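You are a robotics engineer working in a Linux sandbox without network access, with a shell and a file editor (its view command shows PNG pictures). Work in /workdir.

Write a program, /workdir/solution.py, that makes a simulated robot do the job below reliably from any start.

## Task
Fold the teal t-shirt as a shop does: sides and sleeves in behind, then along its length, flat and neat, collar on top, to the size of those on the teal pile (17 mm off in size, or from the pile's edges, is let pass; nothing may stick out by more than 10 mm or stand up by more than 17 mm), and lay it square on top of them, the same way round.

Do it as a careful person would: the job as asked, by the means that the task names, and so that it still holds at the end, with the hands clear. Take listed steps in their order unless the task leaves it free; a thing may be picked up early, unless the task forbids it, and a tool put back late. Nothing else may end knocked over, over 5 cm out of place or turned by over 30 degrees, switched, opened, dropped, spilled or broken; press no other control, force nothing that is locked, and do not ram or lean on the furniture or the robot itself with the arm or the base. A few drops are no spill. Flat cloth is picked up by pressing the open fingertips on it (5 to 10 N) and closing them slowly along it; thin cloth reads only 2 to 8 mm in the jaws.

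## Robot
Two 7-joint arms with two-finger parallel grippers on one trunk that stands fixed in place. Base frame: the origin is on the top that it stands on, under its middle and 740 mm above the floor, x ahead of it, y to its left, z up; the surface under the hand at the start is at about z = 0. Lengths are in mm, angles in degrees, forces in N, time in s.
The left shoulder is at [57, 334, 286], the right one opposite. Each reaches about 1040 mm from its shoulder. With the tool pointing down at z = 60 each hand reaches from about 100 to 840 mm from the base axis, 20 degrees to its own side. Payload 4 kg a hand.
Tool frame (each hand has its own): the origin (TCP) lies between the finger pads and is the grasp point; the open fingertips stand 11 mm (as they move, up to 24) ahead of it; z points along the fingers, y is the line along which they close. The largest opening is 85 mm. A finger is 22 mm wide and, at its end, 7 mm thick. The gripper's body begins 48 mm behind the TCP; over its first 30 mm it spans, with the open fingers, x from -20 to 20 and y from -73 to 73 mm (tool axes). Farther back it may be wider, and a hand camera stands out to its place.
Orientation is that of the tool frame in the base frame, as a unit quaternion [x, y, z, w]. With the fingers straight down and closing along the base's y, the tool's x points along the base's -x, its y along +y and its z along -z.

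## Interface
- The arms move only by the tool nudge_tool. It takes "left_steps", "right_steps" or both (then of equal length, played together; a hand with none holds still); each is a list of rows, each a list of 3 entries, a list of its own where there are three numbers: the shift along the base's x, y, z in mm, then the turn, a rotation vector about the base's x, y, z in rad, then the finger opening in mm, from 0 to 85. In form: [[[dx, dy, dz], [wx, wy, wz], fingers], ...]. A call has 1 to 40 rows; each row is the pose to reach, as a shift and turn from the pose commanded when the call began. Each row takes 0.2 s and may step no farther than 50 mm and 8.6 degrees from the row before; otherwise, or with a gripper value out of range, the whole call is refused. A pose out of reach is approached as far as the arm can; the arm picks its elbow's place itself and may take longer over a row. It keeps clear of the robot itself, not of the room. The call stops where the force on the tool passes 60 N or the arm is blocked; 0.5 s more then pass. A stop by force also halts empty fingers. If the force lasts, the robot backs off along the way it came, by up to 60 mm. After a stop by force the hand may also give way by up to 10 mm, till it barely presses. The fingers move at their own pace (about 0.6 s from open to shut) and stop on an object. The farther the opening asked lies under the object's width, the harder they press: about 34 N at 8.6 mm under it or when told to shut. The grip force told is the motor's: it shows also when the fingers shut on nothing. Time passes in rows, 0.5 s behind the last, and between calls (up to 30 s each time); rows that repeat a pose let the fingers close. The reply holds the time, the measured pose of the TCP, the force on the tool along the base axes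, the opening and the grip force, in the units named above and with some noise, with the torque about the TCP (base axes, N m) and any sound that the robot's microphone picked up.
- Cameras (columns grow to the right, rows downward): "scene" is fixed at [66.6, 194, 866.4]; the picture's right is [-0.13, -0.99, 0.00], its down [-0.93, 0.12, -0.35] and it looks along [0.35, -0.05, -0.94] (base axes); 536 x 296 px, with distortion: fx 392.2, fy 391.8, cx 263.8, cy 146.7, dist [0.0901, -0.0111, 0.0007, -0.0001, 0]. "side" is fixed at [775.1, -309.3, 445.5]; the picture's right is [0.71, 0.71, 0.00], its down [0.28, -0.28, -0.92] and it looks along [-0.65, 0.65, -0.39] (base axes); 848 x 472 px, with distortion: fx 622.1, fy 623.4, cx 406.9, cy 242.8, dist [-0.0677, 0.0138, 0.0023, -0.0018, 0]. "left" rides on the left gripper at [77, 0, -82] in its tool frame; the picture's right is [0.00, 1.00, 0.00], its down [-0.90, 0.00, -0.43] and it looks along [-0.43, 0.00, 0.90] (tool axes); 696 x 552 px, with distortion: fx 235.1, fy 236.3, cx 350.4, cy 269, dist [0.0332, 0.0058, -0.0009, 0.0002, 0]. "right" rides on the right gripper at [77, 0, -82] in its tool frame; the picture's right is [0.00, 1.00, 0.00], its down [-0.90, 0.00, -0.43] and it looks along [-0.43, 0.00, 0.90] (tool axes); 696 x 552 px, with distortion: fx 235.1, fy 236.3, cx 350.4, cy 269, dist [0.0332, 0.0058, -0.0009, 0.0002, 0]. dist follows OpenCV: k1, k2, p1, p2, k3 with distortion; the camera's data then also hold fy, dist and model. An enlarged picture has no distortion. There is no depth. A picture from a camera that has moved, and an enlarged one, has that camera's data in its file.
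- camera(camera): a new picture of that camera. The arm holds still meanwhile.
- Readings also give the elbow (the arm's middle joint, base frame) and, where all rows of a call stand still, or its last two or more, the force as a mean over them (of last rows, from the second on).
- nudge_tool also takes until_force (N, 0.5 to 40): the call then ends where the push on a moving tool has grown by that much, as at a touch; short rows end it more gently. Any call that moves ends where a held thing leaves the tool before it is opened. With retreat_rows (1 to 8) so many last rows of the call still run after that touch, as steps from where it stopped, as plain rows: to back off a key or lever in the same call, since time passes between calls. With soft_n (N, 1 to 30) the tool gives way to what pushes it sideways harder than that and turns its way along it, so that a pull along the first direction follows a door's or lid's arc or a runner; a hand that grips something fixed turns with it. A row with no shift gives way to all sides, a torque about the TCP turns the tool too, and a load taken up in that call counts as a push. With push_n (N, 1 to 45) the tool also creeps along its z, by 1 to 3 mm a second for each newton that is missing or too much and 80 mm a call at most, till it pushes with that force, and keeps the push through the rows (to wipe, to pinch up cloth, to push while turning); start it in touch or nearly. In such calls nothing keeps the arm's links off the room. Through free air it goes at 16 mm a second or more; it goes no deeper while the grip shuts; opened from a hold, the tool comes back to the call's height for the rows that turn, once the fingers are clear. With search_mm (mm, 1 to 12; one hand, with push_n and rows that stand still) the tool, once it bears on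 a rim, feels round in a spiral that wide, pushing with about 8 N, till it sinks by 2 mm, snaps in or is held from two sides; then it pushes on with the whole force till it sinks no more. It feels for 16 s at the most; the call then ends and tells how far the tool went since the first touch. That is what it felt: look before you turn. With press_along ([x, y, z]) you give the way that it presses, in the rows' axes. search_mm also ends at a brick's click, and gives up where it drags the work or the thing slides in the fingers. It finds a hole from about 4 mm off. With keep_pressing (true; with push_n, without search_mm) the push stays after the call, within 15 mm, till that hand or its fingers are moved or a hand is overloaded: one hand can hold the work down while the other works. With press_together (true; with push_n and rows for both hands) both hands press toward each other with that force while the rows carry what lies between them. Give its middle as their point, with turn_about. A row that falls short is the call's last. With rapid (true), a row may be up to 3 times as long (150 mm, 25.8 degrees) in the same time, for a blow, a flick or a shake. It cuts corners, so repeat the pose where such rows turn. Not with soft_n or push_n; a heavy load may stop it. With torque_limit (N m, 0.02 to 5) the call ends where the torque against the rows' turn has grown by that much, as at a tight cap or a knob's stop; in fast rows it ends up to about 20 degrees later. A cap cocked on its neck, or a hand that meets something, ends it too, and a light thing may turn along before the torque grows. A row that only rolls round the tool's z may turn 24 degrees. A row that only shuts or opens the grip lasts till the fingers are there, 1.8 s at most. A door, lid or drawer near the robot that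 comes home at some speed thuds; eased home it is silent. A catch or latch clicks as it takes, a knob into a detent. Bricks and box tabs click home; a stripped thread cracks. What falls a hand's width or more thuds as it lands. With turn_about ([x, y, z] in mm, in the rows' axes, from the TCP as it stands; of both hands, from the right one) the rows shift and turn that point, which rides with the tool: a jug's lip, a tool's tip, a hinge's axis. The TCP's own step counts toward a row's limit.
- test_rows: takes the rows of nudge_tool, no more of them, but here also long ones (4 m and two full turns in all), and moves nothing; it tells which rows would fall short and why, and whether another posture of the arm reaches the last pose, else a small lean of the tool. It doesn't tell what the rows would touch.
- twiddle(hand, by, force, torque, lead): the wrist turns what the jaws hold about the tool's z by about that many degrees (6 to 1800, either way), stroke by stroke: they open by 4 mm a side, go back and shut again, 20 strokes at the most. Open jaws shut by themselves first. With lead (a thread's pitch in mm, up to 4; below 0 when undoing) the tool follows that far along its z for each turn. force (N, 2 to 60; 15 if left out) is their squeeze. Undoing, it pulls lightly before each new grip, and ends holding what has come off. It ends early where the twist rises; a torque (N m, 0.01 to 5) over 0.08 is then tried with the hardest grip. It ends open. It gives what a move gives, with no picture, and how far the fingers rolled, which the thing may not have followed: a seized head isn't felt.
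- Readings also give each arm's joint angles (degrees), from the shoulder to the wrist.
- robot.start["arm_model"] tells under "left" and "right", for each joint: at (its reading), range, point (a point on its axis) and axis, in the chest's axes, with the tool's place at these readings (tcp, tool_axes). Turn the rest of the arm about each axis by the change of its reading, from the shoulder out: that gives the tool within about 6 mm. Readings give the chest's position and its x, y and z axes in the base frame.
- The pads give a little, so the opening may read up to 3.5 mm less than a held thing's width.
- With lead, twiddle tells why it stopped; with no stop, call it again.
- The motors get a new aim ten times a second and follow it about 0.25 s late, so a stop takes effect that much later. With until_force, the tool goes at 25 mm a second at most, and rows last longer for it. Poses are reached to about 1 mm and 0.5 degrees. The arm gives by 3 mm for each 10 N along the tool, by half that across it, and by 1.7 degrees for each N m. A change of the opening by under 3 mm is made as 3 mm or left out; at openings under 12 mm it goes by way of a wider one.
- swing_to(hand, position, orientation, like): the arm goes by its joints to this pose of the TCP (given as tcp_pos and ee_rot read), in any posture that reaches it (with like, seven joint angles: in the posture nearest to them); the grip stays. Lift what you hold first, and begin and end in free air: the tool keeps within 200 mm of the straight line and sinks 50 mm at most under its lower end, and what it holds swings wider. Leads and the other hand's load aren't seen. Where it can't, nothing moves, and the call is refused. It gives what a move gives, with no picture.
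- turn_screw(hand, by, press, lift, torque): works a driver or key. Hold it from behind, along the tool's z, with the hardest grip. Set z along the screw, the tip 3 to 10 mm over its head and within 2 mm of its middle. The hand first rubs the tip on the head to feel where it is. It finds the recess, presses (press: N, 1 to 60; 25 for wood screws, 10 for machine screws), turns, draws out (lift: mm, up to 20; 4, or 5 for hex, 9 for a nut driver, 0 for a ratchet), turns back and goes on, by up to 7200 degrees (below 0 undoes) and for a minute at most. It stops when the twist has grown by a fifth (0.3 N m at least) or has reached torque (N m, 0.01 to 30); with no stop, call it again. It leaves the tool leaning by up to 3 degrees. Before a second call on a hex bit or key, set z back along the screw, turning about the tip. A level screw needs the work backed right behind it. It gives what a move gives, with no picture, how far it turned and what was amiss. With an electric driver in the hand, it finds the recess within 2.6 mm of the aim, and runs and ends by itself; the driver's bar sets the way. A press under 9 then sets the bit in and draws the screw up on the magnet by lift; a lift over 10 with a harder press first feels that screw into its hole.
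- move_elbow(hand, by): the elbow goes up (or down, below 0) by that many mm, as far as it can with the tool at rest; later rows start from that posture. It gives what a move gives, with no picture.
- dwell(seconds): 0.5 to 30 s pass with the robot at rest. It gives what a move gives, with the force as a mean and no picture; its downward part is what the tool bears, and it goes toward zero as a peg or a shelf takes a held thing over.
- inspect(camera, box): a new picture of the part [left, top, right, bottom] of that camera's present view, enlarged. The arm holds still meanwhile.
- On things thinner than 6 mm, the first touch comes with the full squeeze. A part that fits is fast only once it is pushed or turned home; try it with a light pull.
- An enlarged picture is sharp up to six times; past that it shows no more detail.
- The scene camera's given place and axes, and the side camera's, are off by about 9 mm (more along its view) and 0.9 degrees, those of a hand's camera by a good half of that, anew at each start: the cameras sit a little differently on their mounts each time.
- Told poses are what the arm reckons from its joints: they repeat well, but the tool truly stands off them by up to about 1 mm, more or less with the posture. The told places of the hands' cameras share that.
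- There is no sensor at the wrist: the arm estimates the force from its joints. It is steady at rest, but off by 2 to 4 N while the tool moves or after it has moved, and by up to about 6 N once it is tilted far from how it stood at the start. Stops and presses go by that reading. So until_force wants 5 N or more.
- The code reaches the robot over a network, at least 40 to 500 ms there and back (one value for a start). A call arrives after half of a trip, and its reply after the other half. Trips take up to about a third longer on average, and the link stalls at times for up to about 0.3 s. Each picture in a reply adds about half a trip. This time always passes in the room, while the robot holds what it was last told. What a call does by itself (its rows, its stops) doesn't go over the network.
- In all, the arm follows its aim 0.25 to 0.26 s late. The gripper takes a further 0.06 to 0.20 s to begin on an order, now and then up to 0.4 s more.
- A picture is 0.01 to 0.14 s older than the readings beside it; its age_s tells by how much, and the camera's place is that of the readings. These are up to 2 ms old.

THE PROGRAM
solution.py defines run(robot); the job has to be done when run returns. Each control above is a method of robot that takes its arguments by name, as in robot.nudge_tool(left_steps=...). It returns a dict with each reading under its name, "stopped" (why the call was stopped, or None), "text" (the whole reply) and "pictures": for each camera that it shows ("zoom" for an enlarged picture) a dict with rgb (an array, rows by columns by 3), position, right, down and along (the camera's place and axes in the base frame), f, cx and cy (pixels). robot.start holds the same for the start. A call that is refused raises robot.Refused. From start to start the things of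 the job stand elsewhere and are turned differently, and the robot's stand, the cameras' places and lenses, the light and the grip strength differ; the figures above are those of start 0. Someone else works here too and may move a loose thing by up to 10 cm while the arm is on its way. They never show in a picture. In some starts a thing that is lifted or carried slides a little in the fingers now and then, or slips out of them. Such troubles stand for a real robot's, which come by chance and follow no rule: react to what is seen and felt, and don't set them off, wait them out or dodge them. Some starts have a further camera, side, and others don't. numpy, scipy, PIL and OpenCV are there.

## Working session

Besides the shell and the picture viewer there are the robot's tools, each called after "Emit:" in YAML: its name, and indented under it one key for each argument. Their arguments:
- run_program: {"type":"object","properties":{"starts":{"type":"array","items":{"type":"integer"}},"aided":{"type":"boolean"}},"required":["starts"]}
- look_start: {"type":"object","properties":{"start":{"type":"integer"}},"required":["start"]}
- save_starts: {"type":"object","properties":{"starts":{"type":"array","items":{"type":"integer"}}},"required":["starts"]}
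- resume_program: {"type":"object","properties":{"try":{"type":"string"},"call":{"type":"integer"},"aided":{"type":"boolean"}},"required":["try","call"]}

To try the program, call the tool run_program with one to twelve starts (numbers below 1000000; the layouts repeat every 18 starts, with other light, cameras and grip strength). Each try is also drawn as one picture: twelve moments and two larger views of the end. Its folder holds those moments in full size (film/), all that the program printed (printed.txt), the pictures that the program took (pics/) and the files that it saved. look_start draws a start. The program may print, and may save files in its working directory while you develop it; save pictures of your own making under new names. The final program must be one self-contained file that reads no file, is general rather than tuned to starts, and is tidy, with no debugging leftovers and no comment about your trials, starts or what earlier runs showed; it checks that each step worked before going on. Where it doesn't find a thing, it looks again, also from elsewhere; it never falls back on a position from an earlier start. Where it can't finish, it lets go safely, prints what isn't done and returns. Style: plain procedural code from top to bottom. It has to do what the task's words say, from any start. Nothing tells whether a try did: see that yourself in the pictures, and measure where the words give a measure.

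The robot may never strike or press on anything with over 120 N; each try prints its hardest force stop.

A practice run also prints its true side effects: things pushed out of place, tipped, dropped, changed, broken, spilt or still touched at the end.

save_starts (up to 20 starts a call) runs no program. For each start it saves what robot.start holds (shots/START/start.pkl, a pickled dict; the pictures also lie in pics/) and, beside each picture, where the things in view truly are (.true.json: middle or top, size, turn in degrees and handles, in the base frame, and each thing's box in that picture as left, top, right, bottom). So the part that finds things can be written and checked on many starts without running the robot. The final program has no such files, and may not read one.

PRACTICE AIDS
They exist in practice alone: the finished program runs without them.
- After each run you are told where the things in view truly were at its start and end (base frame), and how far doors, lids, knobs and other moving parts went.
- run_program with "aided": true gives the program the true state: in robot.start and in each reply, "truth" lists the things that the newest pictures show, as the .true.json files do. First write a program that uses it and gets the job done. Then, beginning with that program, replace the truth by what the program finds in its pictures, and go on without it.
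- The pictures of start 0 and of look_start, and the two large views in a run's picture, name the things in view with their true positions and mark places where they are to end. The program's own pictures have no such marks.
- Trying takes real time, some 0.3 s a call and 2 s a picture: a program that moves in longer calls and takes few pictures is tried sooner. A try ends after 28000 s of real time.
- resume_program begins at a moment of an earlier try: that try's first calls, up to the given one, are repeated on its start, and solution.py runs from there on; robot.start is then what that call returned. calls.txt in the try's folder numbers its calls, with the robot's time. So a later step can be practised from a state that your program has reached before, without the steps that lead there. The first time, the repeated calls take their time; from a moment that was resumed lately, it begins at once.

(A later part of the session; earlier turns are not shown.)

Emit:
run_program:
  starts: [372,373,374,375,376,377,370,379,380,383,384,385]
  aided: true

```text
start 372: the program ran to its end; ended at 131 s after 62 calls; force stops 0; side effects: none; picture: runs/009_start372/film.png
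truly, at the start (base frame, mm): teal t-shirt middle [355.0, 99.0, 2.0], its own corners (two of the hem, then the upper outer ends) [[605.0, -38.0, 2.0], [565.0, 292.0, 2.0], [212.0, 336.0, 2.0], [272.0, -165.0, 3.0]], the middle of its top edge [154.0, 75.0, 2.0], 100% lying open; folded teal t-shirt middle [339.0, -390.0, 31.0], turned 92.0 degrees; folded teal t-shirt middle [328.0, -383.0, 10.0], turned 89.0 degrees
truly, at the end (base frame, mm): teal t-shirt middle [352.0, -390.0, 56.0], its own corners (two of the hem, then the upper outer ends) [[258.0, -463.0, 50.0], [253.0, -344.0, 58.0], [306.0, -430.0, 67.0], [309.0, -420.0, 46.0]], the middle of its top edge [242.0, -394.0, 43.0], 29% lying open; folded teal t-shirt middle [339.0, -390.0, 31.0], turned 92.0 degrees; folded teal t-shirt middle [328.0, -383.0, 10.0], turned 89.0 degrees
Not done as asked: the shirt lies on the pile, but its width is +20 mm off the pile's

start 373: the program ran to its end; ended at 67 s after 34 calls; force stops 0; side effects: none; picture: runs/009_start373/film.png
truly, at the start (base frame, mm): teal t-shirt middle [361.0, 96.0, 2.0], its own corners (two of the hem, then the upper outer ends) [[607.0, -47.0, 2.0], [576.0, 284.0, 2.0], [223.0, 336.0, 3.0], [271.0, -166.0, 3.0]], the middle of its top edge [159.0, 77.0, 2.0], 100% lying open; folded teal t-shirt middle [328.0, -420.0, 31.0], turned 91.0 degrees; folded teal t-shirt middle [317.0, -412.0, 10.0], turned 89.0 degrees
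truly, at the end (base frame, mm): teal t-shirt middle [361.0, 96.0, 2.0], its own corners (two of the hem, then the upper outer ends) [[607.0, -47.0, 2.0], [576.0, 284.0, 2.0], [223.0, 336.0, 3.0], [271.0, -166.0, 3.0]], the middle of its top edge [159.0, 77.0, 2.0], 100% lying open
Not done: the shirt is not folded onto the pile, because the open shirt was not seen clearly

start 374: the program ran to its end; ended at 165 s after 62 calls; force stops 0; side effects: none; picture: runs/009_start374/film.png
truly, at the start (base frame, mm): teal t-shirt middle [344.0, 73.0, 2.0], its own corners (two of the hem, then the upper outer ends) [[584.0, -81.0, 2.0], [566.0, 251.0, 2.0], [216.0, 318.0, 3.0], [243.0, -186.0, 3.0]], the middle of its top edge [141.0, 62.0, 2.0], 100% lying open; folded teal t-shirt middle [378.0, -401.0, 31.0], turned 122.0 degrees; folded teal t-shirt middle [366.0, -397.0, 10.0], turned 119.0 degrees
truly, at the end (base frame, mm): teal t-shirt middle [390.0, -396.0, 55.0], its own corners (two of the hem, then the upper outer ends) [[325.0, -461.0, 52.0], [293.0, -405.0, 54.0], [362.0, -455.0, 66.0], [347.0, -405.0, 46.0]], the middle of its top edge [295.0, -463.0, 43.0], 30% lying open; folded teal t-shirt middle [378.0, -401.0, 31.0], turned 122.0 degrees; folded teal t-shirt middle [366.0, -397.0, 10.0], turned 119.0 degrees
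Not done as asked: the shirt lies on the pile, but its width is +19 mm off the pile's

start 375: the program ran to its end; ended at 133 s after 62 calls; force stops 0; side effects: none; picture: runs/009_start375/film.png
truly, at the start (base frame, mm): teal t-shirt middle [386.0, 96.0, 2.0], its own corners (two of the hem, then the upper outer ends) [[623.0, -63.0, 2.0], [612.0, 269.0, 2.0], [263.0, 344.0, 3.0], [279.0, -160.0, 3.0]], the middle of its top edge [183.0, 89.0, 2.0], 100% lying open; folded teal t-shirt middle [390.0, -340.0, 31.0], turned 104.0 degrees; folded teal t-shirt middle [377.0, -341.0, 10.0], turned 101.0 degrees
truly, at the end (base frame, mm): teal t-shirt middle [402.0, -337.0, 55.0], its own corners (two of the hem, then the upper outer ends) [[318.0, -387.0, 51.0], [294.0, -292.0, 55.0], [373.0, -394.0, 57.0], [357.0, -357.0, 46.0]], the middle of its top edge [291.0, -359.0, 43.0], 29% lying open; folded teal t-shirt middle [390.0, -340.0, 31.0], turned 104.0 degrees; folded teal t-shirt middle [377.0, -341.0, 10.0], turned 101.0 degrees
The shirt is folded and lies square on the pile.

start 376: the program ran to its end; ended at 150 s after 66 calls; force stops 0; side effects: none; picture: runs/009_start376/film.png
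truly, at the start (base frame, mm): teal t-shirt middle [381.0, 65.0, 2.0], its own corners (two of the hem, then the upper outer ends) [[619.0, -93.0, 2.0], [606.0, 240.0, 2.0], [256.0, 312.0, 3.0], [276.0, -192.0, 3.0]], the middle of its top edge [178.0, 57.0, 2.0], 100% lying open; folded teal t-shirt middle [337.0, -411.0, 31.0], turned 95.0 degrees; folded teal t-shirt middle [323.0, -407.0, 10.0], turned 92.0 degrees
truly, at the end (base frame, mm): teal t-shirt middle [354.0, -412.0, 58.0], its own corners (two of the hem, then the upper outer ends) [[257.0, -477.0, 50.0], [286.0, -408.0, 53.0], [318.0, -473.0, 61.0], [314.0, -385.0, 63.0]], the middle of its top edge [235.0, -424.0, 43.0], 26% lying open; folded teal t-shirt middle [337.0, -411.0, 31.0], turned 95.0 degrees; folded teal t-shirt middle [323.0, -407.0, 10.0], turned 92.0 degrees
The shirt is folded and lies square on the pile.

start 377: the program ran to its end; ended at 145 s after 62 calls; force stops 0; side effects: none; picture: runs/009_start377/film.png
truly, at the start (base frame, mm): teal t-shirt middle [322.0, 71.0, 2.0], its own corners (two of the hem, then the upper outer ends) [[509.0, -144.0, 2.0], [586.0, 179.0, 2.0], [269.0, 343.0, 3.0], [152.0, -147.0, 3.0]], the middle of its top edge [125.0, 118.0, 2.0], 100% lying open; folded teal t-shirt middle [326.0, -382.0, 31.0], turned 65.0 degrees; folded teal t-shirt middle [322.0, -376.0, 10.0], turned 63.0 degrees
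truly, at the end (base frame, mm): teal t-shirt middle [336.0, -390.0, 54.0], its own corners (two of the hem, then the upper outer ends) [[225.0, -404.0, 53.0], [275.0, -301.0, 50.0], [278.0, -389.0, 54.0], [290.0, -368.0, 49.0]], the middle of its top edge [229.0, -343.0, 43.0], 32% lying open; folded teal t-shirt middle [326.0, -382.0, 31.0], turned 65.0 degrees; folded teal t-shirt middle [322.0, -376.0, 10.0], turned 63.0 degrees
Not done as asked: the shirt lies on the pile, but its right edge is +20 mm from the pile's; its width is +30 mm off the pile's

start 370: the program ran to its end; ended at 150 s after 66 calls; force stops 0; side effects: none; picture: runs/009_start370/film.png
truly, at the start (base frame, mm): teal t-shirt middle [301.0, 80.0, 2.0], its own corners (two of the hem, then the upper outer ends) [[515.0, -108.0, 2.0], [547.0, 223.0, 2.0], [211.0, 342.0, 3.0], [163.0, -161.0, 3.0]], the middle of its top edge [99.0, 99.0, 2.0], 100% lying open; folded teal t-shirt middle [317.0, -397.0, 31.0], turned 102.0 degrees; folded teal t-shirt middle [303.0, -398.0, 10.0], turned 99.0 degrees
truly, at the end (base frame, mm): teal t-shirt middle [329.0, -394.0, 57.0], its own corners (two of the hem, then the upper outer ends) [[242.0, -456.0, 54.0], [242.0, -393.0, 55.0], [299.0, -453.0, 58.0], [282.0, -396.0, 59.0]], the middle of its top edge [219.0, -422.0, 43.0], 26% lying open; folded teal t-shirt middle [317.0, -397.0, 31.0], turned 102.0 degrees; folded teal t-shirt middle [303.0, -398.0, 10.0], turned 99.0 degrees
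The shirt is folded and lies square on the pile.

start 379: the program ran to its end; ended at 141 s after 62 calls; force stops 0; side effects: none; picture: runs/009_start379/film.png
truly, at the start (base frame, mm): teal t-shirt middle [301.0, 131.0, 2.0], its own corners (two of the hem, then the upper outer ends) [[541.0, -24.0, 2.0], [524.0, 308.0, 2.0], [174.0, 377.0, 3.0], [199.0, -127.0, 3.0]], the middle of its top edge [98.0, 120.0, 2.0], 100% lying open
truly, at the end (base frame, mm): teal t-shirt middle [361.0, -316.0, 54.0], its own corners (two of the hem, then the upper outer ends) [[255.0, -358.0, 50.0], [275.0, -238.0, 51.0], [298.0, -339.0, 56.0], [325.0, -283.0, 46.0]], the middle of its top edge [249.0, -294.0, 43.0], 29% lying open; folded teal t-shirt middle [351.0, -311.0, 31.0], turned 80.0 degrees; folded teal t-shirt middle [343.0, -297.0, 10.0], turned 77.0 degrees
Not done as asked: the shirt lies on the pile, but its width is +29 mm off the pile's

start 380: the program ran to its end; ended at 138 s after 62 calls; force stops 0; side effects: none; picture: runs/009_start380/film.png
truly, at the start (base frame, mm): teal t-shirt middle [339.0, 79.0, 2.0], its own corners (two of the hem, then the upper outer ends) [[542.0, -121.0, 2.0], [593.0, 208.0, 2.0], [265.0, 346.0, 3.0], [187.0, -153.0, 3.0]], the middle of its top edge [138.0, 110.0, 2.0], 100% lying open; folded teal t-shirt middle [336.0, -401.0, 31.0], turned 86.0 degrees; folded teal t-shirt middle [326.0, -388.0, 10.0], turned 84.0 degrees
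truly, at the end (base frame, mm): teal t-shirt middle [350.0, -402.0, 55.0], its own corners (two of the hem, then the upper outer ends) [[251.0, -436.0, 56.0], [251.0, -341.0, 51.0], [303.0, -440.0, 69.0], [303.0, -435.0, 56.0]], the middle of its top edge [235.0, -389.0, 43.0], 28% lying open; folded teal t-shirt middle [336.0, -401.0, 31.0], turned 86.0 degrees; folded teal t-shirt middle [326.0, -388.0, 10.0], turned 84.0 degrees
The shirt is folded and lies square on the pile.

start 383: the program ran to its end; ended at 196 s after 82 calls; force stops 0; side effects: none; picture: runs/009_start383/film.png
truly, at the start (base frame, mm): teal t-shirt middle [324.0, 143.0, 2.0], its own corners (two of the hem, then the upper outer ends) [[560.0, -17.0, 2.0], [550.0, 316.0, 2.0], [202.0, 391.0, 3.0], [219.0, -113.0, 2.0]], the middle of its top edge [121.0, 136.0, 2.0], 100% lying open; folded teal t-shirt middle [417.0, -292.0, 31.0], turned 85.0 degrees; folded teal t-shirt middle [408.0, -279.0, 10.0], turned 82.0 degrees
truly, at the end (base frame, mm): teal t-shirt middle [427.0, -289.0, 55.0], its own corners (two of the hem, then the upper outer ends) [[335.0, -309.0, 49.0], [348.0, -224.0, 47.0], [367.0, -331.0, 63.0], [383.0, -292.0, 47.0]], the middle of its top edge [305.0, -281.0, 44.0], 29% lying open; folded teal t-shirt middle [417.0, -292.0, 31.0], turned 85.0 degrees; folded teal t-shirt middle [408.0, -279.0, 10.0], turned 82.0 degrees
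The shirt is folded and lies square on the pile.

start 384: the program ran to its end; ended at 123 s after 65 calls; force stops 0; side effects: none; picture: runs/009_start384/film.png
truly, at the start (base frame, mm): teal t-shirt middle [320.0, 54.0, 2.0], its own corners (two of the hem, then the upper outer ends) [[568.0, -87.0, 2.0], [533.0, 244.0, 2.0], [179.0, 293.0, 3.0], [235.0, -208.0, 2.0]], the middle of its top edge [118.0, 33.0, 2.0], 100% lying open; folded teal t-shirt middle [312.0, -365.0, 31.0], turned 117.0 degrees; folded teal t-shirt middle [300.0, -360.0, 10.0], turned 114.0 degrees
truly, at the end (base frame, mm): teal t-shirt middle [325.0, -364.0, 56.0], its own corners (two of the hem, then the upper outer ends) [[259.0, -455.0, 48.0], [239.0, -377.0, 54.0], [316.0, -431.0, 57.0], [286.0, -393.0, 47.0]], the middle of its top edge [222.0, -416.0, 43.0], 29% lying open; folded teal t-shirt middle [312.0, -365.0, 31.0], turned 117.0 degrees; folded teal t-shirt middle [300.0, -360.0, 10.0], turned 114.0 degrees
The shirt is folded and lies square on the pile.

start 385: the program ran to its end; ended at 184 s after 82 calls; force stops 0; side effects: none; picture: runs/009_start385/film.png
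truly, at the start (base frame, mm): teal t-shirt middle [352.0, 103.0, 2.0], its own corners (two of the hem, then the upper outer ends) [[584.0, -63.0, 2.0], [583.0, 270.0, 2.0], [236.0, 354.0, 3.0], [238.0, -150.0, 3.0]], the middle of its top edge [149.0, 102.0, 2.0], 100% lying open; folded teal t-shirt middle [321.0, -362.0, 31.0], turned 61.0 degrees; folded teal t-shirt middle [318.0, -355.0, 10.0], turned 58.0 degrees
truly, at the end (base frame, mm): teal t-shirt middle [336.0, -370.0, 54.0], its own corners (two of the hem, then the upper outer ends) [[231.0, -368.0, 53.0], [284.0, -271.0, 47.0], [273.0, -381.0, 60.0], [306.0, -328.0, 46.0]], the middle of its top edge [236.0, -308.0, 43.0], 30% lying open; folded teal t-shirt middle [321.0, -362.0, 31.0], turned 61.0 degrees; folded teal t-shirt middle [318.0, -355.0, 10.0], turned 58.0 degrees
Not done as asked: the shirt lies on the pile, but its width is +22 mm off the pile's
```

```bash
cd /workdir; cat dev/main.py
```

```text
"""Fold the teal t-shirt as a shop does and lay it on the teal pile.

The shirt lies face up, so every fold goes underneath: both hands pinch the fold line and lift it
until the part beyond hangs free, then lay the line down again so that this part trails in under
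the rest. The last fold is laid down on the pile. Lengths are in mm, angles in degrees.
"""
import cv2
import numpy as np
from scipy.optimize import least_squares
from scipy.spatial import cKDTree
from scipy.spatial.transform import Rotation as Rot

HANDS = ('left', 'right')
SIGN = {'left': 1, 'right': -1}
UP = np.array([0., 0., 1.])
FINGERTIPS = 24.                 # from the TCP to the shut fingertips
AREA = (40, 700, -680, 560)      # the part of the table that is searched: x from, to, y from, to
CLOTH_Z = 3.                     # height of a flat shirt's edge
FOLD_Z = 6.                      # height of a folded edge

SIDE_OPENING = 44.               # wide enough to catch the shirt's front and back
LENGTH_OPENING = 62.             # wide enough to catch the folded sides too
SIDE_ALLOWANCE = 5.              # cloth that the bend of a side fold takes up
LENGTH_ALLOWANCE = 14.           # the same for the fold along the length
SPREADING = 6.                   # the strip grows this much wider as it is laid on the pile
TAPER = 2.                       # the strip is made this much narrower a side at the shoulders
PINCH_INSET = 36.                # of the pinches for the last fold, from the strip's edges
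PINCH_LEAN = {'left': 30., 'right': 14.}
TUCK = 17.                       # extra outward lean that keeps the hanging sides folded in


# ---------------------------------------------------------------- seeing

def heading(angle):
    return np.array([np.cos(np.radians(angle)), np.sin(np.radians(angle)), 0.])


def bearing(direction):
    return np.degrees(np.arctan2(direction[1], direction[0]))


def disc(radius):
    return cv2.getStructuringElement(cv2.MORPH_ELLIPSE, (2 * radius + 1, 2 * radius + 1))


def camera_pose(picture, mount):
    """Place and axes of a picture's camera, corrected by its mount's shift and turn."""
    axes = np.column_stack([picture['right'], picture['down'], picture['along']])
    turn = Rot.from_rotvec(np.radians(mount[3:])).as_matrix()
    return np.array(picture['position']) + axes @ mount[:3], axes @ turn


def top_view(picture, mount, z):
    """The picture as a map of the plane at height z, a pixel a millimetre, with x along its rows."""
    place, axes = camera_pose(picture, mount)
    xs, ys = np.meshgrid(np.arange(*AREA[:2]), np.arange(*AREA[2:]), indexing='ij')
    rays = ((np.dstack([xs, ys, np.full(xs.shape, z)]) - place) @ axes).astype(np.float32)
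    x, y = (rays[..., i] / np.maximum(rays[..., 2], 1) for i in (0, 1))
    k1, k2, p1, p2, k3 = picture.get('dist', [0] * 5)
    r2 = np.minimum(x * x + y * y, 5)
    radial = 1 + r2 * (k1 + r2 * (k2 + r2 * k3))
    bent_x = x * radial + 2 * p1 * x * y + p2 * (r2 + 2 * x * x)
    bent_y = y * radial + p1 * (r2 + 2 * y * y) + 2 * p2 * x * y
    columns = (picture['f'] * bent_x + picture['cx']).astype(np.float32)
    rows = (picture.get('fy', picture['f']) * bent_y + picture['cy']).astype(np.float32)
    rgb = cv2.GaussianBlur(np.asarray(picture['rgb'], np.float32), (0, 0), 0.7)
    return cv2.remap(rgb, columns, rows, cv2.INTER_LINEAR)


def teal_things(picture, mount, z):
    """The teal things in a picture, largest first, with their prints and what shows of their outlines."""
    red, green, blue = cv2.split(top_view(picture, mount, z))
    tint = ((green + blue) / 2 - red) / (red + green + blue + 30)
    teal = ((tint > 0.06) & (blue < 1.5 * green) & (green < 1.6 * blue)).astype(np.uint8)
    cloth = cv2.dilate(cv2.morphologyEx(teal, cv2.MORPH_OPEN, disc(2)), disc(3)) & (tint > -0.035)
    cv2.drawContours(cloth, cv2.findContours(cloth, cv2.RETR_EXTERNAL, cv2.CHAIN_APPROX_NONE)[0], -1, 1, -1)
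    count, cores = cv2.connectedComponents(cv2.erode(cloth, disc(22)))
    away = [cv2.distanceTransform((cores != i).astype(np.uint8), cv2.DIST_L2, 5) for i in range(1, count)]
    origin = np.array([AREA[0], AREA[2], z], float)
    things = []
    for distance in away:
        body = cloth & (distance <= np.min(away, axis=0)) & (distance < 120)
        contour = max(cv2.findContours(body, cv2.RETR_EXTERNAL, cv2.CHAIN_APPROX_NONE)[0], key=cv2.contourArea)
        if cv2.contourArea(contour) < 6000:
            continue
        edge = contour[:, 0, ::-1].astype(float)
        along = np.roll(edge, -6, 0) - np.roll(edge, 6, 0)
        normal = along[:, ::-1] * [1, -1] / (np.linalg.norm(along, axis=1, keepdims=True) + 1e-9)
        beside = np.clip(np.rint(edge + 4 * normal).astype(int), 0, np.array(tint.shape) - 1)
        on_table = (tint[beside[:, 0], beside[:, 1]] < -0.06).astype(np.uint8)
        seen = cv2.erode(on_table[:, None], np.ones((7, 1), np.uint8))[:, 0] > 0
        bright = green > 1.2 * np.median(green[body > 0])
        white = np.argwhere(cv2.erode(body, disc(8)) & (tint < 0.03) & bright)
        things.append({
            'area': cv2.contourArea(contour),
            'seen': seen.mean(),
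            'middle': origin + np.append(np.argwhere(body).mean(0), 0),
            'outline': origin + np.pad(edge + 0.5 * normal, ((0, 0), (0, 1))),
            'edge': origin + np.pad(edge + 0.5 * normal, ((0, 0), (0, 1)))[seen],
            'normal': np.pad(normal, ((0, 0), (0, 1)))[seen],
            'print': origin + np.append(white.mean(0), 0) if len(white) > 300 else None})
    return sorted(things, key=lambda thing: -thing['area'])


def nearest(things, place, within):
    """The thing whose middle is nearest to a place, or None."""
    distances = [np.linalg.norm((thing['middle'] - place)[:2]) for thing in things]
    return things[int(np.argmin(distances))] if things and min(distances) < within else None


def calibrate(views):
    """The hand cameras' mount errors that make all views agree on the flat shirt's outline.

    A view is (hand, picture, the shirt as seen without correction). Also gives the share of the
    outlines that still disagrees."""
    rays, normals = [], []
    for _, picture, shirt in views:
        place, axes = camera_pose(picture, np.zeros(6))
        rays.append((shirt['edge'][::4] - place) @ axes)
        normals.append(shirt['normal'][::4])

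    def outlines(errors):
        found = []
        for (hand, picture, _), ray in zip(views, rays):
            place, axes = camera_pose(picture, errors[:6] if hand == 'left' else errors[6:])
            way = ray @ axes.T
            found.append(place + way * (CLOTH_Z - place[2]) / way[:, 2:])
        return found

    def misfits(errors, pairs):
        points = outlines(errors)
        gaps = [((points[i][a] - points[j][b]) * normals[j][b]).sum(1) for i, j, a, b in pairs]
        return np.concatenate(gaps + [errors / np.tile([1, 1, 1, 0.1, 0.1, 0.1], 2)])

    errors = np.zeros(12)
    for reach in (25, 15, 8, 5):
        points, pairs = outlines(errors), []
        for j in range(len(views)):
            for i in range(j):
                distance, b = cKDTree(points[j]).query(points[i])
                a = np.flatnonzero((distance < reach) & ((normals[i] * normals[j][b]).sum(1) > 0.9))
                pairs.append((i, j, a, b[a]))
        errors = least_squares(misfits, errors, args=(pairs,), loss='soft_l1', max_nfev=15).x
    points = outlines(errors)
    misfit = max(np.mean(cKDTree(points[0]).query(other)[0] > 8) for other in points[1:])
    return {'left': errors[:6], 'right': errors[6:]}, misfit


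def line_through(x, y):
    """Slope and offset of a line through most of the points."""
    line = np.array([0., np.median(y)])
    for limit in (20, 8, 4):
        keep = np.abs(y - np.polyval(line, x)) < limit
        if keep.sum() > 10:
            line = np.polyfit(x[keep], y[keep], 1)
    return line


def measure(thing, ahead, span):
    """A garment's own frame, from its straight end and from its sides over `span` of its length.

    `ahead` points roughly from the collar to that end. The outline is given as `back` from the end
    and `across` to the left of the middle line. Gives None if too little of the edges shows."""
    if len(thing['edge']) < 200:
        return None
    square = np.degrees(np.angle(((thing['normal'] @ [1, 1j, 0]) ** 4).sum())) / 4
    angle = square + 90 * np.round((bearing(ahead) - square) / 90)
    for _ in range(4):
        ahead, side = heading(angle), heading(angle + 90)
        along, across = (thing['edge'] - thing['middle']) @ ahead, (thing['edge'] - thing['middle']) @ side
        back = along.max() - along
        beside = (back > 15) & (back < span * back.max())
        end = (thing['normal'] @ ahead > 0.8) & (back < 45)
        flanks = [beside & (thing['normal'] @ side * sign > 0.8) for sign in (1, -1)]
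        if min(part.sum() for part in flanks + [end]) < 30:
            return None
        left, right = (line_through(along[flank], across[flank]) for flank in flanks)
        slope, far = line_through(across[end], along[end])
        angle += np.degrees(0.35 * (left[0] + right[0]) - 0.3 * slope)
    middle = (np.polyval(left, far) + np.polyval(right, far)) / 2
    origin = (thing['middle'] + far * ahead + middle * side) * [1, 1, 0]
    back, across = (origin - thing['outline']) @ ahead, (thing['outline'] - origin) @ side
    return dict(thing, end=origin, ahead=ahead, side=side, back=back, across=across, length=back.max())


def edges_at(shape, start, stop):
    """Where the left and the right edge run, between two distances back from the end."""
    bands = [(shape['back'] >= back) & (shape['back'] < back + 5) for back in np.arange(start, stop, 5)]
    spans = [(shape['across'][band].max(), shape['across'][band].min()) for band in bands if band.any()]
    return np.mean(spans, axis=0) if spans else np.zeros(2)


def ends_at(shape, across):
    """How far back the straight end and the collar end lie, at some distance from the middle line."""
    band = np.argsort(np.abs(shape['across'] - across))[:30]
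    return shape['back'][band].min(), shape['back'][band].max()


def place_on(shape, back, across):
    return shape['end'] - back * shape['ahead'] + across * shape['side']


# ---------------------------------------------------------------- moving

def tool(yaw, lean=np.zeros(3)):
    """The tool pointing down; its wrist leans toward `lean`, by as many degrees as that is long."""
    down = Rot.from_euler('z', yaw, degrees=True) * Rot.from_quat([0, 1, 0, 0])
    return Rot.from_rotvec(np.radians(np.cross(UP, lean))) * down


def tip_pose(state, hand):
    turn = Rot.from_quat(state['reading'][hand + '_ee_rot'])
    return np.array(state['reading'][hand + '_tcp_pos']) + FINGERTIPS * turn.apply(UP), turn


def rows_through(state, poses, step):
    """Rows that pass through poses; each pose gives (fingertips, turn, opening) for some hands."""
    hands = list(poses[0])
    start = {hand: tip_pose(state, hand) for hand in hands}
    at = {hand: (np.zeros(3), start[hand][1]) for hand in hands}
    rows = {hand: [] for hand in hands}
    for pose in poses:
        goal = {}
        for hand, (tip, turn, _) in pose.items():
            goal[hand] = (tip - FINGERTIPS * turn.apply(UP) - state['reading'][hand + '_tcp_pos'], turn)
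        turns = {hand: (goal[hand][1] * at[hand][1].inv()).as_rotvec() for hand in hands}
        count = int(max(max(np.linalg.norm(goal[hand][0] - at[hand][0]) / step,
                            np.degrees(np.linalg.norm(turns[hand])) / 8) for hand in hands)) + 1
        for hand in hands:
            for part in np.arange(1, count + 1) / count:
                shift = at[hand][0] + part * (goal[hand][0] - at[hand][0])
                turn = Rot.from_rotvec(part * turns[hand]) * at[hand][1] * start[hand][1].inv()
                rows[hand].append([shift.tolist(), turn.as_rotvec().tolist(), float(pose[hand][2])])
        at = goal
    return {hand + '_steps': rows[hand] for hand in hands}


def move(robot, state, poses, step=45., **options):
    """Pass through poses; tells whether the hands arrived."""
    rows = rows_through(state, poses, step)
    if len(next(iter(rows.values()))) > 40:
        return all(move(robot, state, [pose], step + 4, **options) for pose in poses)
    state['reading'] = robot.nudge_tool(**rows, **options)
    short = max(np.linalg.norm(tip_pose(state, hand)[0] - pose[0]) for hand, pose in poses[-1].items())
    return not state['reading']['stopped'] and short < 15


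def must_move(robot, state, poses, step=45.):
    """As move, but tries once more for the last pose, and gives up if that fails too."""
    if not move(robot, state, poses, step) and not move(robot, state, poses[-1:], step):
        raise RuntimeError('the hands could not get where they had to go')


def in_place(state, opening, rise=0.):
    """The pose that both hands stand in, with another opening and perhaps higher up."""
    return {hand: (tip_pose(state, hand)[0] + rise * UP, tip_pose(state, hand)[1], opening) for hand in HANDS}


def thinnest_grip(state):
    return min(state['reading'][hand + '_finger_gap'] for hand in HANDS)


def down_at(x, y, z, yaw=180.):
    return np.array([x, y, z], float), tool(yaw), 85.


def photograph(robot, hand):
    return robot.camera(camera=hand)['pictures'][hand]


def face_the_table(robot, state):
    """Turn both hands so that their cameras stand ahead of them, with room in the wrists both ways."""
    goals = {'right': ([400, -330, 350], [10, 15, 0, 100, 0, 70, -80]),
             'left': ([400, 100, 390], [0, 25, -10, 90, 5, 70, -20])}
    for hand, (position, posture) in goals.items():
        try:
            state['reading'] = robot.swing_to(hand=hand, position=position,
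                                              orientation=tool(180).as_quat().tolist(), like=posture)
        except robot.Refused:
            must_move(robot, state, [{hand: down_at(*position, yaw=90)}, {hand: down_at(*position)}])


# ---------------------------------------------------------------- finding the shirt and the pile

def survey(robot, state):
    """Look at the open shirt from several sides with both hands and calibrate their cameras by it."""
    for y in (100, 170, 40):
        must_move(robot, state, [{'left': down_at(380, y, 380), 'right': down_at(400, -330, 330)}])
        picture = photograph(robot, 'left')
        things = teal_things(picture, np.zeros(6), CLOTH_Z)
        if not things or things[0]['area'] < 100000 or things[0]['seen'] < 0.8:
            continue
        views, middle = [('left', picture, things[0])], things[0]['middle']
        y = float(np.clip(middle[1], 20, 160))
        stations = [({'left': down_at(370, y - 30, 370, 90), 'right': down_at(370, -380, 280, 90)}, HANDS),
                    ({'left': down_at(480, y + 110, 250, 135), 'right': down_at(450, -250, 220, 135)}, HANDS),
                    ({'left': down_at(450, 350, 300), 'right': down_at(400, y - 90, 340)}, ['right'])]
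        for pose, hands in stations:
            must_move(robot, state, [pose])
            for hand in hands:
                picture = photograph(robot, hand)
                shirt = nearest(teal_things(picture, np.zeros(6), CLOTH_Z), middle, 220)
                if shirt and len(shirt['edge']) > 200:
                    views.append((hand, picture, shirt))
        if len(views) >= 5:
            state['mounts'], misfit = calibrate(views)
            state['shirt_place'] = middle
            if misfit < 0.25:
                return
    raise RuntimeError('the open shirt was not seen clearly')


def find_pile(robot, state):
    """Measure the pile's top shirt: its frame and size, and its height from two views of its print."""
    mount, place = state['mounts']['right'], state.get('pile_place', np.array([350., -350., 0.]))
    for shift in (0, -90, 60):
        sights = []
        for x, y, z in ((place[0] + 110, place[1] + 90, 230), (place[0] - 10, place[1], 290)):
            must_move(robot, state, [{'left': down_at(430, 200, 330), 'right': down_at(x, y + shift, z)}])
            picture = photograph(robot, 'right')
            things = [thing for thing in teal_things(picture, mount, 25.)
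                      if thing['print'] is not None and 20000 < thing['area'] < 65000 and thing['seen'] > 0.55]
            thing = nearest(things, place, 250)
            if thing:
                sights.append((camera_pose(picture, mount)[0], thing['print']))
                place = thing['middle']
        if len(sights) < 2:
            continue
        (a, to_a), (b, to_b) = sights
        reach = np.linalg.lstsq(np.column_stack([to_a - a, b - to_b]), b - a, rcond=None)[0]
        top = (a + reach[0] * (to_a - a))[2]
        thing = nearest(teal_things(picture, mount, top - 10), place, 60)
        if not thing or thing['print'] is None or not 10 < top < 120:
            continue
        pile = measure(thing, thing['print'] - thing['middle'], 0.8)
        if pile:
            state['pile_place'] = place
            return dict(pile, top=top, width=np.ptp(edges_at(pile, 0.6 * pile['length'], 0.85 * pile['length'])))
    raise RuntimeError('the teal pile was not found')


def find_shirt(robot, state, z, span):
    """Measure the shirt from above, as it lies now."""
    for shift in ((0, 0), (-30, 50), (30, -50)):
        x, y = np.clip(state['shirt_place'][:2] + shift + (15, 0), (330, -40), (430, 220))
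        must_move(robot, state, [{'left': down_at(x, y, 385), 'right': down_at(340, -330, 260)}])
        things = teal_things(photograph(robot, 'left'), state['mounts']['left'], z)
        thing = nearest([thing for thing in things if thing['area'] > 55000], state['shirt_place'], 250)
        if not thing:
            continue
        state['shirt_place'] = thing['middle']
        if thing['seen'] > 0.85 and thing['print'] is not None:
            shirt = measure(thing, thing['middle'] - thing['print'], span)
            if shirt:
                return shirt
    raise RuntimeError('the shirt was not found lying face up')


def still_there(robot, state, shirt):
    """Whether the edges that the hands see close by are where the shirt was measured."""
    gaps = []
    for hand in HANDS:
        picture = photograph(robot, hand)
        for thing in teal_things(picture, state['mounts'][hand], shirt['middle'][2]):
            close = np.linalg.norm((thing['edge'] - tip_pose(state, hand)[0])[:, :2], axis=1) < 130
            gaps.extend(cKDTree(shirt['outline']).query(thing['edge'][close])[0])
    return len(gaps) > 60 and np.mean(np.array(gaps) > 10) < 0.35


# ---------------------------------------------------------------- folding

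def pinch(robot, state, grip, opening, enough):
    """Press the open fingertips on the cloth and shut them; tells whether enough plies were caught.

    grip(height, opening) gives both hands' pose over the places to pinch."""
    for width in (opening, opening + 10):
        touch = 2 - 3 * (width / 52) ** 2 - 2 * (width < 50)
        move(robot, state, [grip(12, width)])
        move(robot, state, [grip(touch, width)], 7.)
        rows = [[[0, 0, 0], [0, 0, 0], gap] for gap in (width, width / 2, 0)]
        state['reading'] = robot.nudge_tool(left_steps=rows, right_steps=rows, push_n=8.5, press_along=[0, 0, -1])
        if thinnest_grip(state) >= (enough if width == opening else 2.8):
            return True
        move(robot, state, [in_place(state, width)])
        move(robot, state, [in_place(state, width, 20)])
    return False


def side_pinches(shirt, whole, half, sign):
    """The two places on a side's fold line that are pinched, at the hem and at the shoulder."""
    lines = np.array([half + TAPER, half - TAPER]) * sign
    if sign > 0:
        hem_edges = edges_at(shirt, 15, 70)
        shoulder_edges = edges_at(shirt, whole['length'] - 120, whole['length'] - 50)
        lines = np.array([hem_edges[1], shoulder_edges[1]]) + 2 * lines - SIDE_ALLOWANCE
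        lines[0] = min(lines[0], hem_edges[0] - (whole['half'] - half - TAPER) + 5)
    return {'left': place_on(shirt, ends_at(shirt, lines[0])[0] + 20, lines[0]),
            'right': place_on(shirt, ends_at(shirt, lines[1])[1] - 22, lines[1])}


def fold_side(robot, state, shirt, whole, half, sign):
    """Fold one side and its sleeve in behind; sign is 1 for the robot's left and -1 for its right."""
    places = side_pinches(shirt, whole, half, sign)
    ahead, out = shirt['ahead'], sign * shirt['side']
    turn = tool(180 + bearing(ahead))

    def grip(z, opening=0., outward=0., taut=0., shift=np.zeros(3)):
        return {hand: (places[hand] + z * UP + outward * out + SIGN[hand] * taut * ahead + shift, turn, opening)
                for hand in HANDS}

    must_move(robot, state, [grip(190, SIDE_OPENING), grip(35, SIDE_OPENING)])
    if not still_there(robot, state, shirt) or not pinch(robot, state, grip, SIDE_OPENING, 2.8):
        must_move(robot, state, [grip(150, SIDE_OPENING)])
        return False

    ridge = SIDE_OPENING / 2 - 3
    flap = whole['span'] - half
    arc = [(-0.44, 0.74), (-1.06, 1.14), (-1.01, 0.97), (-0.79, 0.82), (-0.62, 0.53), (-0.27, 0.36)]
    poses = [grip(15)] + [grip(high * flap - ridge, 0, wide * flap, 6) for wide, high in arc]
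    drag, shift = 25., np.zeros(3)
    if sign < 0:
        # The first fold also draws the shirt to where the right hand reaches its other shoulder well.
        drag = np.clip(min(places['right'][1] + 60, places['left'][1] + 100), 25, 110)
        shift[0] = np.clip(175 - places['right'][0], 0, 0.5 * drag)
    poses += [grip(26, 0, 10 - ridge, 6), grip(18, 0, drag - 8 - ridge, 6, shift), grip(8, 0, drag - ridge, 6, shift)]
    held = move(robot, state, poses, 36.) and thinnest_grip(state) > 1
    move(robot, state, [in_place(state, SIDE_OPENING, 2)] * 2 + [in_place(state, SIDE_OPENING, 45)], 20.)
    must_move(robot, state, [in_place(state, SIDE_OPENING, 100)])
    state['shirt_place'] = state['shirt_place'] + (drag - 30) * out + shift
    return held


def sticks_out(shirt, half, sign):
    """Whether cloth lies well beyond a side's fold line, judged from the print in the chest's middle."""
    middle = (shirt['print'] - shirt['end']) @ shirt['side']
    return (sign * (shirt['across'] - middle)).max() > half + 32


def fold_sides(robot, state, pile):
    """Fold both sides in, to the pile's width; gives the strip that is left."""
    shirt = find_shirt(robot, state, CLOTH_Z, 0.5)
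    whole = {'length': shirt['length'], 'half': np.ptp(edges_at(shirt, 20, 150)) / 2,
             'span': np.ptp(shirt['across']) / 2}
    half = (pile['width'] - SPREADING) / 2 + SIDE_ALLOWANCE
    for sign, name in ((-1, 'right'), (1, 'left')):
        for _ in range(4):
            fold_side(robot, state, shirt, whole, half, sign)
            shirt = find_shirt(robot, state, FOLD_Z, 0.5 if sign < 0 else 0.85)
            if not sticks_out(shirt, half, sign):
                break
        else:
            raise RuntimeError(f'the {name} side and sleeve could not be folded in')
    return shirt


def hanging(middle, ahead, z, spread, opening=0., tuck=0., tilts=(0., 0.)):
    """Both hands on the fold across the shirt, wrists leaning apart and tilted toward `ahead`."""
    side, pose = np.cross(UP, ahead), {}
    for hand, tilt in zip(HANDS, tilts):
        lean = PINCH_LEAN[hand] + tuck
        turn = Rot.from_rotvec(np.radians(tilt) * side) * tool(bearing(side), SIGN[hand] * lean * side)
        tip = middle + SIGN[hand] * (spread - 0.28 * tuck) * side + (z + 11 * np.sin(np.radians(lean))) * UP
        pose[hand] = (tip, turn, opening)
    return pose


def way_to_pile(robot, state, start, pile, drop, spread):
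    """Poses that carry the hanging shirt to the pile, and those that lay it down, within reach."""
    ridge = LENGTH_OPENING / 2 - 4
    ways = []
    for back, low, tilts in ((20, -18, (25, 35)), (8, -10, (25, 40)), (8, -10, (15, 35)), (8, -10, (35, 45)),
                             (-5, 5, (25, 40)), (-5, 5, (10, 30)), (-15, 15, (30, 45))):
        tilts, top = np.array(tilts), pile['top'] + 5

        def over(back, z, share, tuck=TUCK):
            return hanging(place_on(pile, back - 3, 0), pile['ahead'], top + z, spread, 0, tuck,
                           share * tilts + (1 - share) * np.array([0, 20]))

        carry = [over(pile['length'] + back, drop + 45, 1), over(pile['length'] + back, drop + low - 15, 1)]
        lay = [over(0.77 * pile['length'], 0.76 * drop, 0.8), over(0.4 * pile['length'], 0.43 * drop, 0.4),
               over(ridge, 18, 0, 0)]
        text = robot.test_rows(**rows_through_few(state, [start] + carry + lay))['text']
        if 'fall short' not in text:
            return carry, lay
        ways.append((carry, lay))
    return ways[-1]


def rows_through_few(state, poses):
    """One long row for each pose, for a test of reach."""
    rows = {hand + '_steps': [] for hand in HANDS}
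    for pose in poses:
        for hand, (tip, turn, opening) in pose.items():
            shift = tip - FINGERTIPS * turn.apply(UP) - state['reading'][hand + '_tcp_pos']
            twist = (turn * tip_pose(state, hand)[1].inv()).as_rotvec()
            rows[hand + '_steps'].append([shift.tolist(), twist.tolist(), float(opening)])
    return rows


def fold_onto_pile(robot, state, strip, pile):
    """Fold the strip along its length and lay it on the pile; tells whether it was picked up."""
    line = strip['length'] - pile['length'] - LENGTH_ALLOWANCE
    left, right = edges_at(strip, line - 40, line + 40)
    middle, ahead = place_on(strip, line, (left + right) / 2), strip['ahead']
    spread = (left - right) / 2 - PINCH_INSET
    drop = strip['length'] - line - (LENGTH_OPENING / 2 - 4)

    def grip(z, opening):
        return hanging(middle, ahead, z, spread, opening)

    must_move(robot, state, [hanging(middle, ahead, 220, 130, LENGTH_OPENING), grip(60, LENGTH_OPENING)])
    lifted = hanging(middle, ahead, pile['top'] + drop + 30, spread + 2, 0, TUCK)
    carry, lay = way_to_pile(robot, state, lifted, pile, drop, spread + 2)
    if not still_there(robot, state, strip) or not pinch(robot, state, grip, LENGTH_OPENING, 5.5):
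        must_move(robot, state, [hanging(middle, ahead, 220, 130, LENGTH_OPENING)])
        return False

    move(robot, state, [grip(20, 0), hanging(middle, ahead, 130, spread + 2, 0, TUCK), lifted], 36.)
    if thinnest_grip(state) < 1:
        raise RuntimeError('the shirt slipped from the fingers as it was lifted')
    photograph(robot, 'left')
    move(robot, state, carry[:1], 40.)
    photograph(robot, 'left'), photograph(robot, 'right')
    move(robot, state, carry[1:], 40.)
    if thinnest_grip(state) < 1:
        raise RuntimeError('the shirt slipped from the fingers on the way to the pile')
    must_move(robot, state, lay, 36.)
    loose = in_place(state, 44, 4)
    clear = {hand: (tip + 36 * UP + 10 * pile['ahead'], turn, 44) for hand, (tip, turn, _) in loose.items()}
    move(robot, state, [loose, loose, clear], 20.)
    must_move(robot, state, [hanging(place_on(pile, 40, 0), pile['ahead'], pile['top'] + 165, 110, 44)])
    return True


def check_result(robot, state, pile):
    """Look at the folded shirt from above; gives what is amiss with it."""
    place = place_on(pile, pile['length'] / 2 - 5, 0)
    must_move(robot, state, [{'left': down_at(430, 100, 300, 90),
                              'right': down_at(place[0], place[1], pile['top'] + 230, 180 + bearing(pile['ahead']))}])
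    things = teal_things(photograph(robot, 'right'), state['mounts']['right'], pile['top'] + 18)
    packet = nearest(things, place, 120)
    if not packet or packet['print'] is None:
        return ['the shirt does not show face up on the pile']
    back, across = (pile['end'] - packet['outline']) @ pile['ahead'], (packet['outline'] - pile['end']) @ pile['side']
    beyond = {'folded': -back.min(), 'collar': back.max() - pile['length'],
              'left': across.max() - pile['width'] / 2, 'right': -across.min() - pile['width'] / 2}
    beyond_size = {'length': beyond['folded'] + beyond['collar'], 'width': beyond['left'] + beyond['right']}
    return ([f"its {name} edge is {value:+.0f} mm from the pile's" for name, value in beyond.items() if abs(value) > 17]
            + [f"its {name} is {value:+.0f} mm off the pile's" for name, value in beyond_size.items() if abs(value) > 17])


def let_go(robot, state):
    """Set down whatever the hands hold and take them clear of it."""
    try:
        if min(tip_pose(state, hand)[0][2] for hand in HANDS) > 80 and thinnest_grip(state) < 15:
            move(robot, state, [in_place(state, 0, 80 - min(tip_pose(state, hand)[0][2] for hand in HANDS))], 30.)
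        move(robot, state, [in_place(state, 60)] * 2)
        move(robot, state, [in_place(state, 60, max(0, 200 - min(tip_pose(state, hand)[0][2] for hand in HANDS)))])
    except robot.Refused as refusal:
        print('The hands could not be taken clear:', refusal)


def run(robot):
    state = {'reading': robot.start}
    try:
        face_the_table(robot, state)
        survey(robot, state)
        pile = find_pile(robot, state)
        strip = fold_sides(robot, state, pile)
        for _ in range(3):
            pile = find_pile(robot, state)
            if fold_onto_pile(robot, state, strip, pile):
                break
            strip = find_shirt(robot, state, FOLD_Z, 0.85)
        else:
            raise RuntimeError('the shirt could not be picked up for the fold along its length')
        faults = check_result(robot, state, pile)
    except (RuntimeError, robot.Refused) as trouble:
        print('Not done: the shirt is not folded onto the pile, because', trouble)
        let_go(robot, state)
        return
    if faults:
        print('Not done as asked: the shirt lies on the pile, but', '; '.join(faults))
    else:
        print('The shirt is folded and lies square on the pile.')
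```

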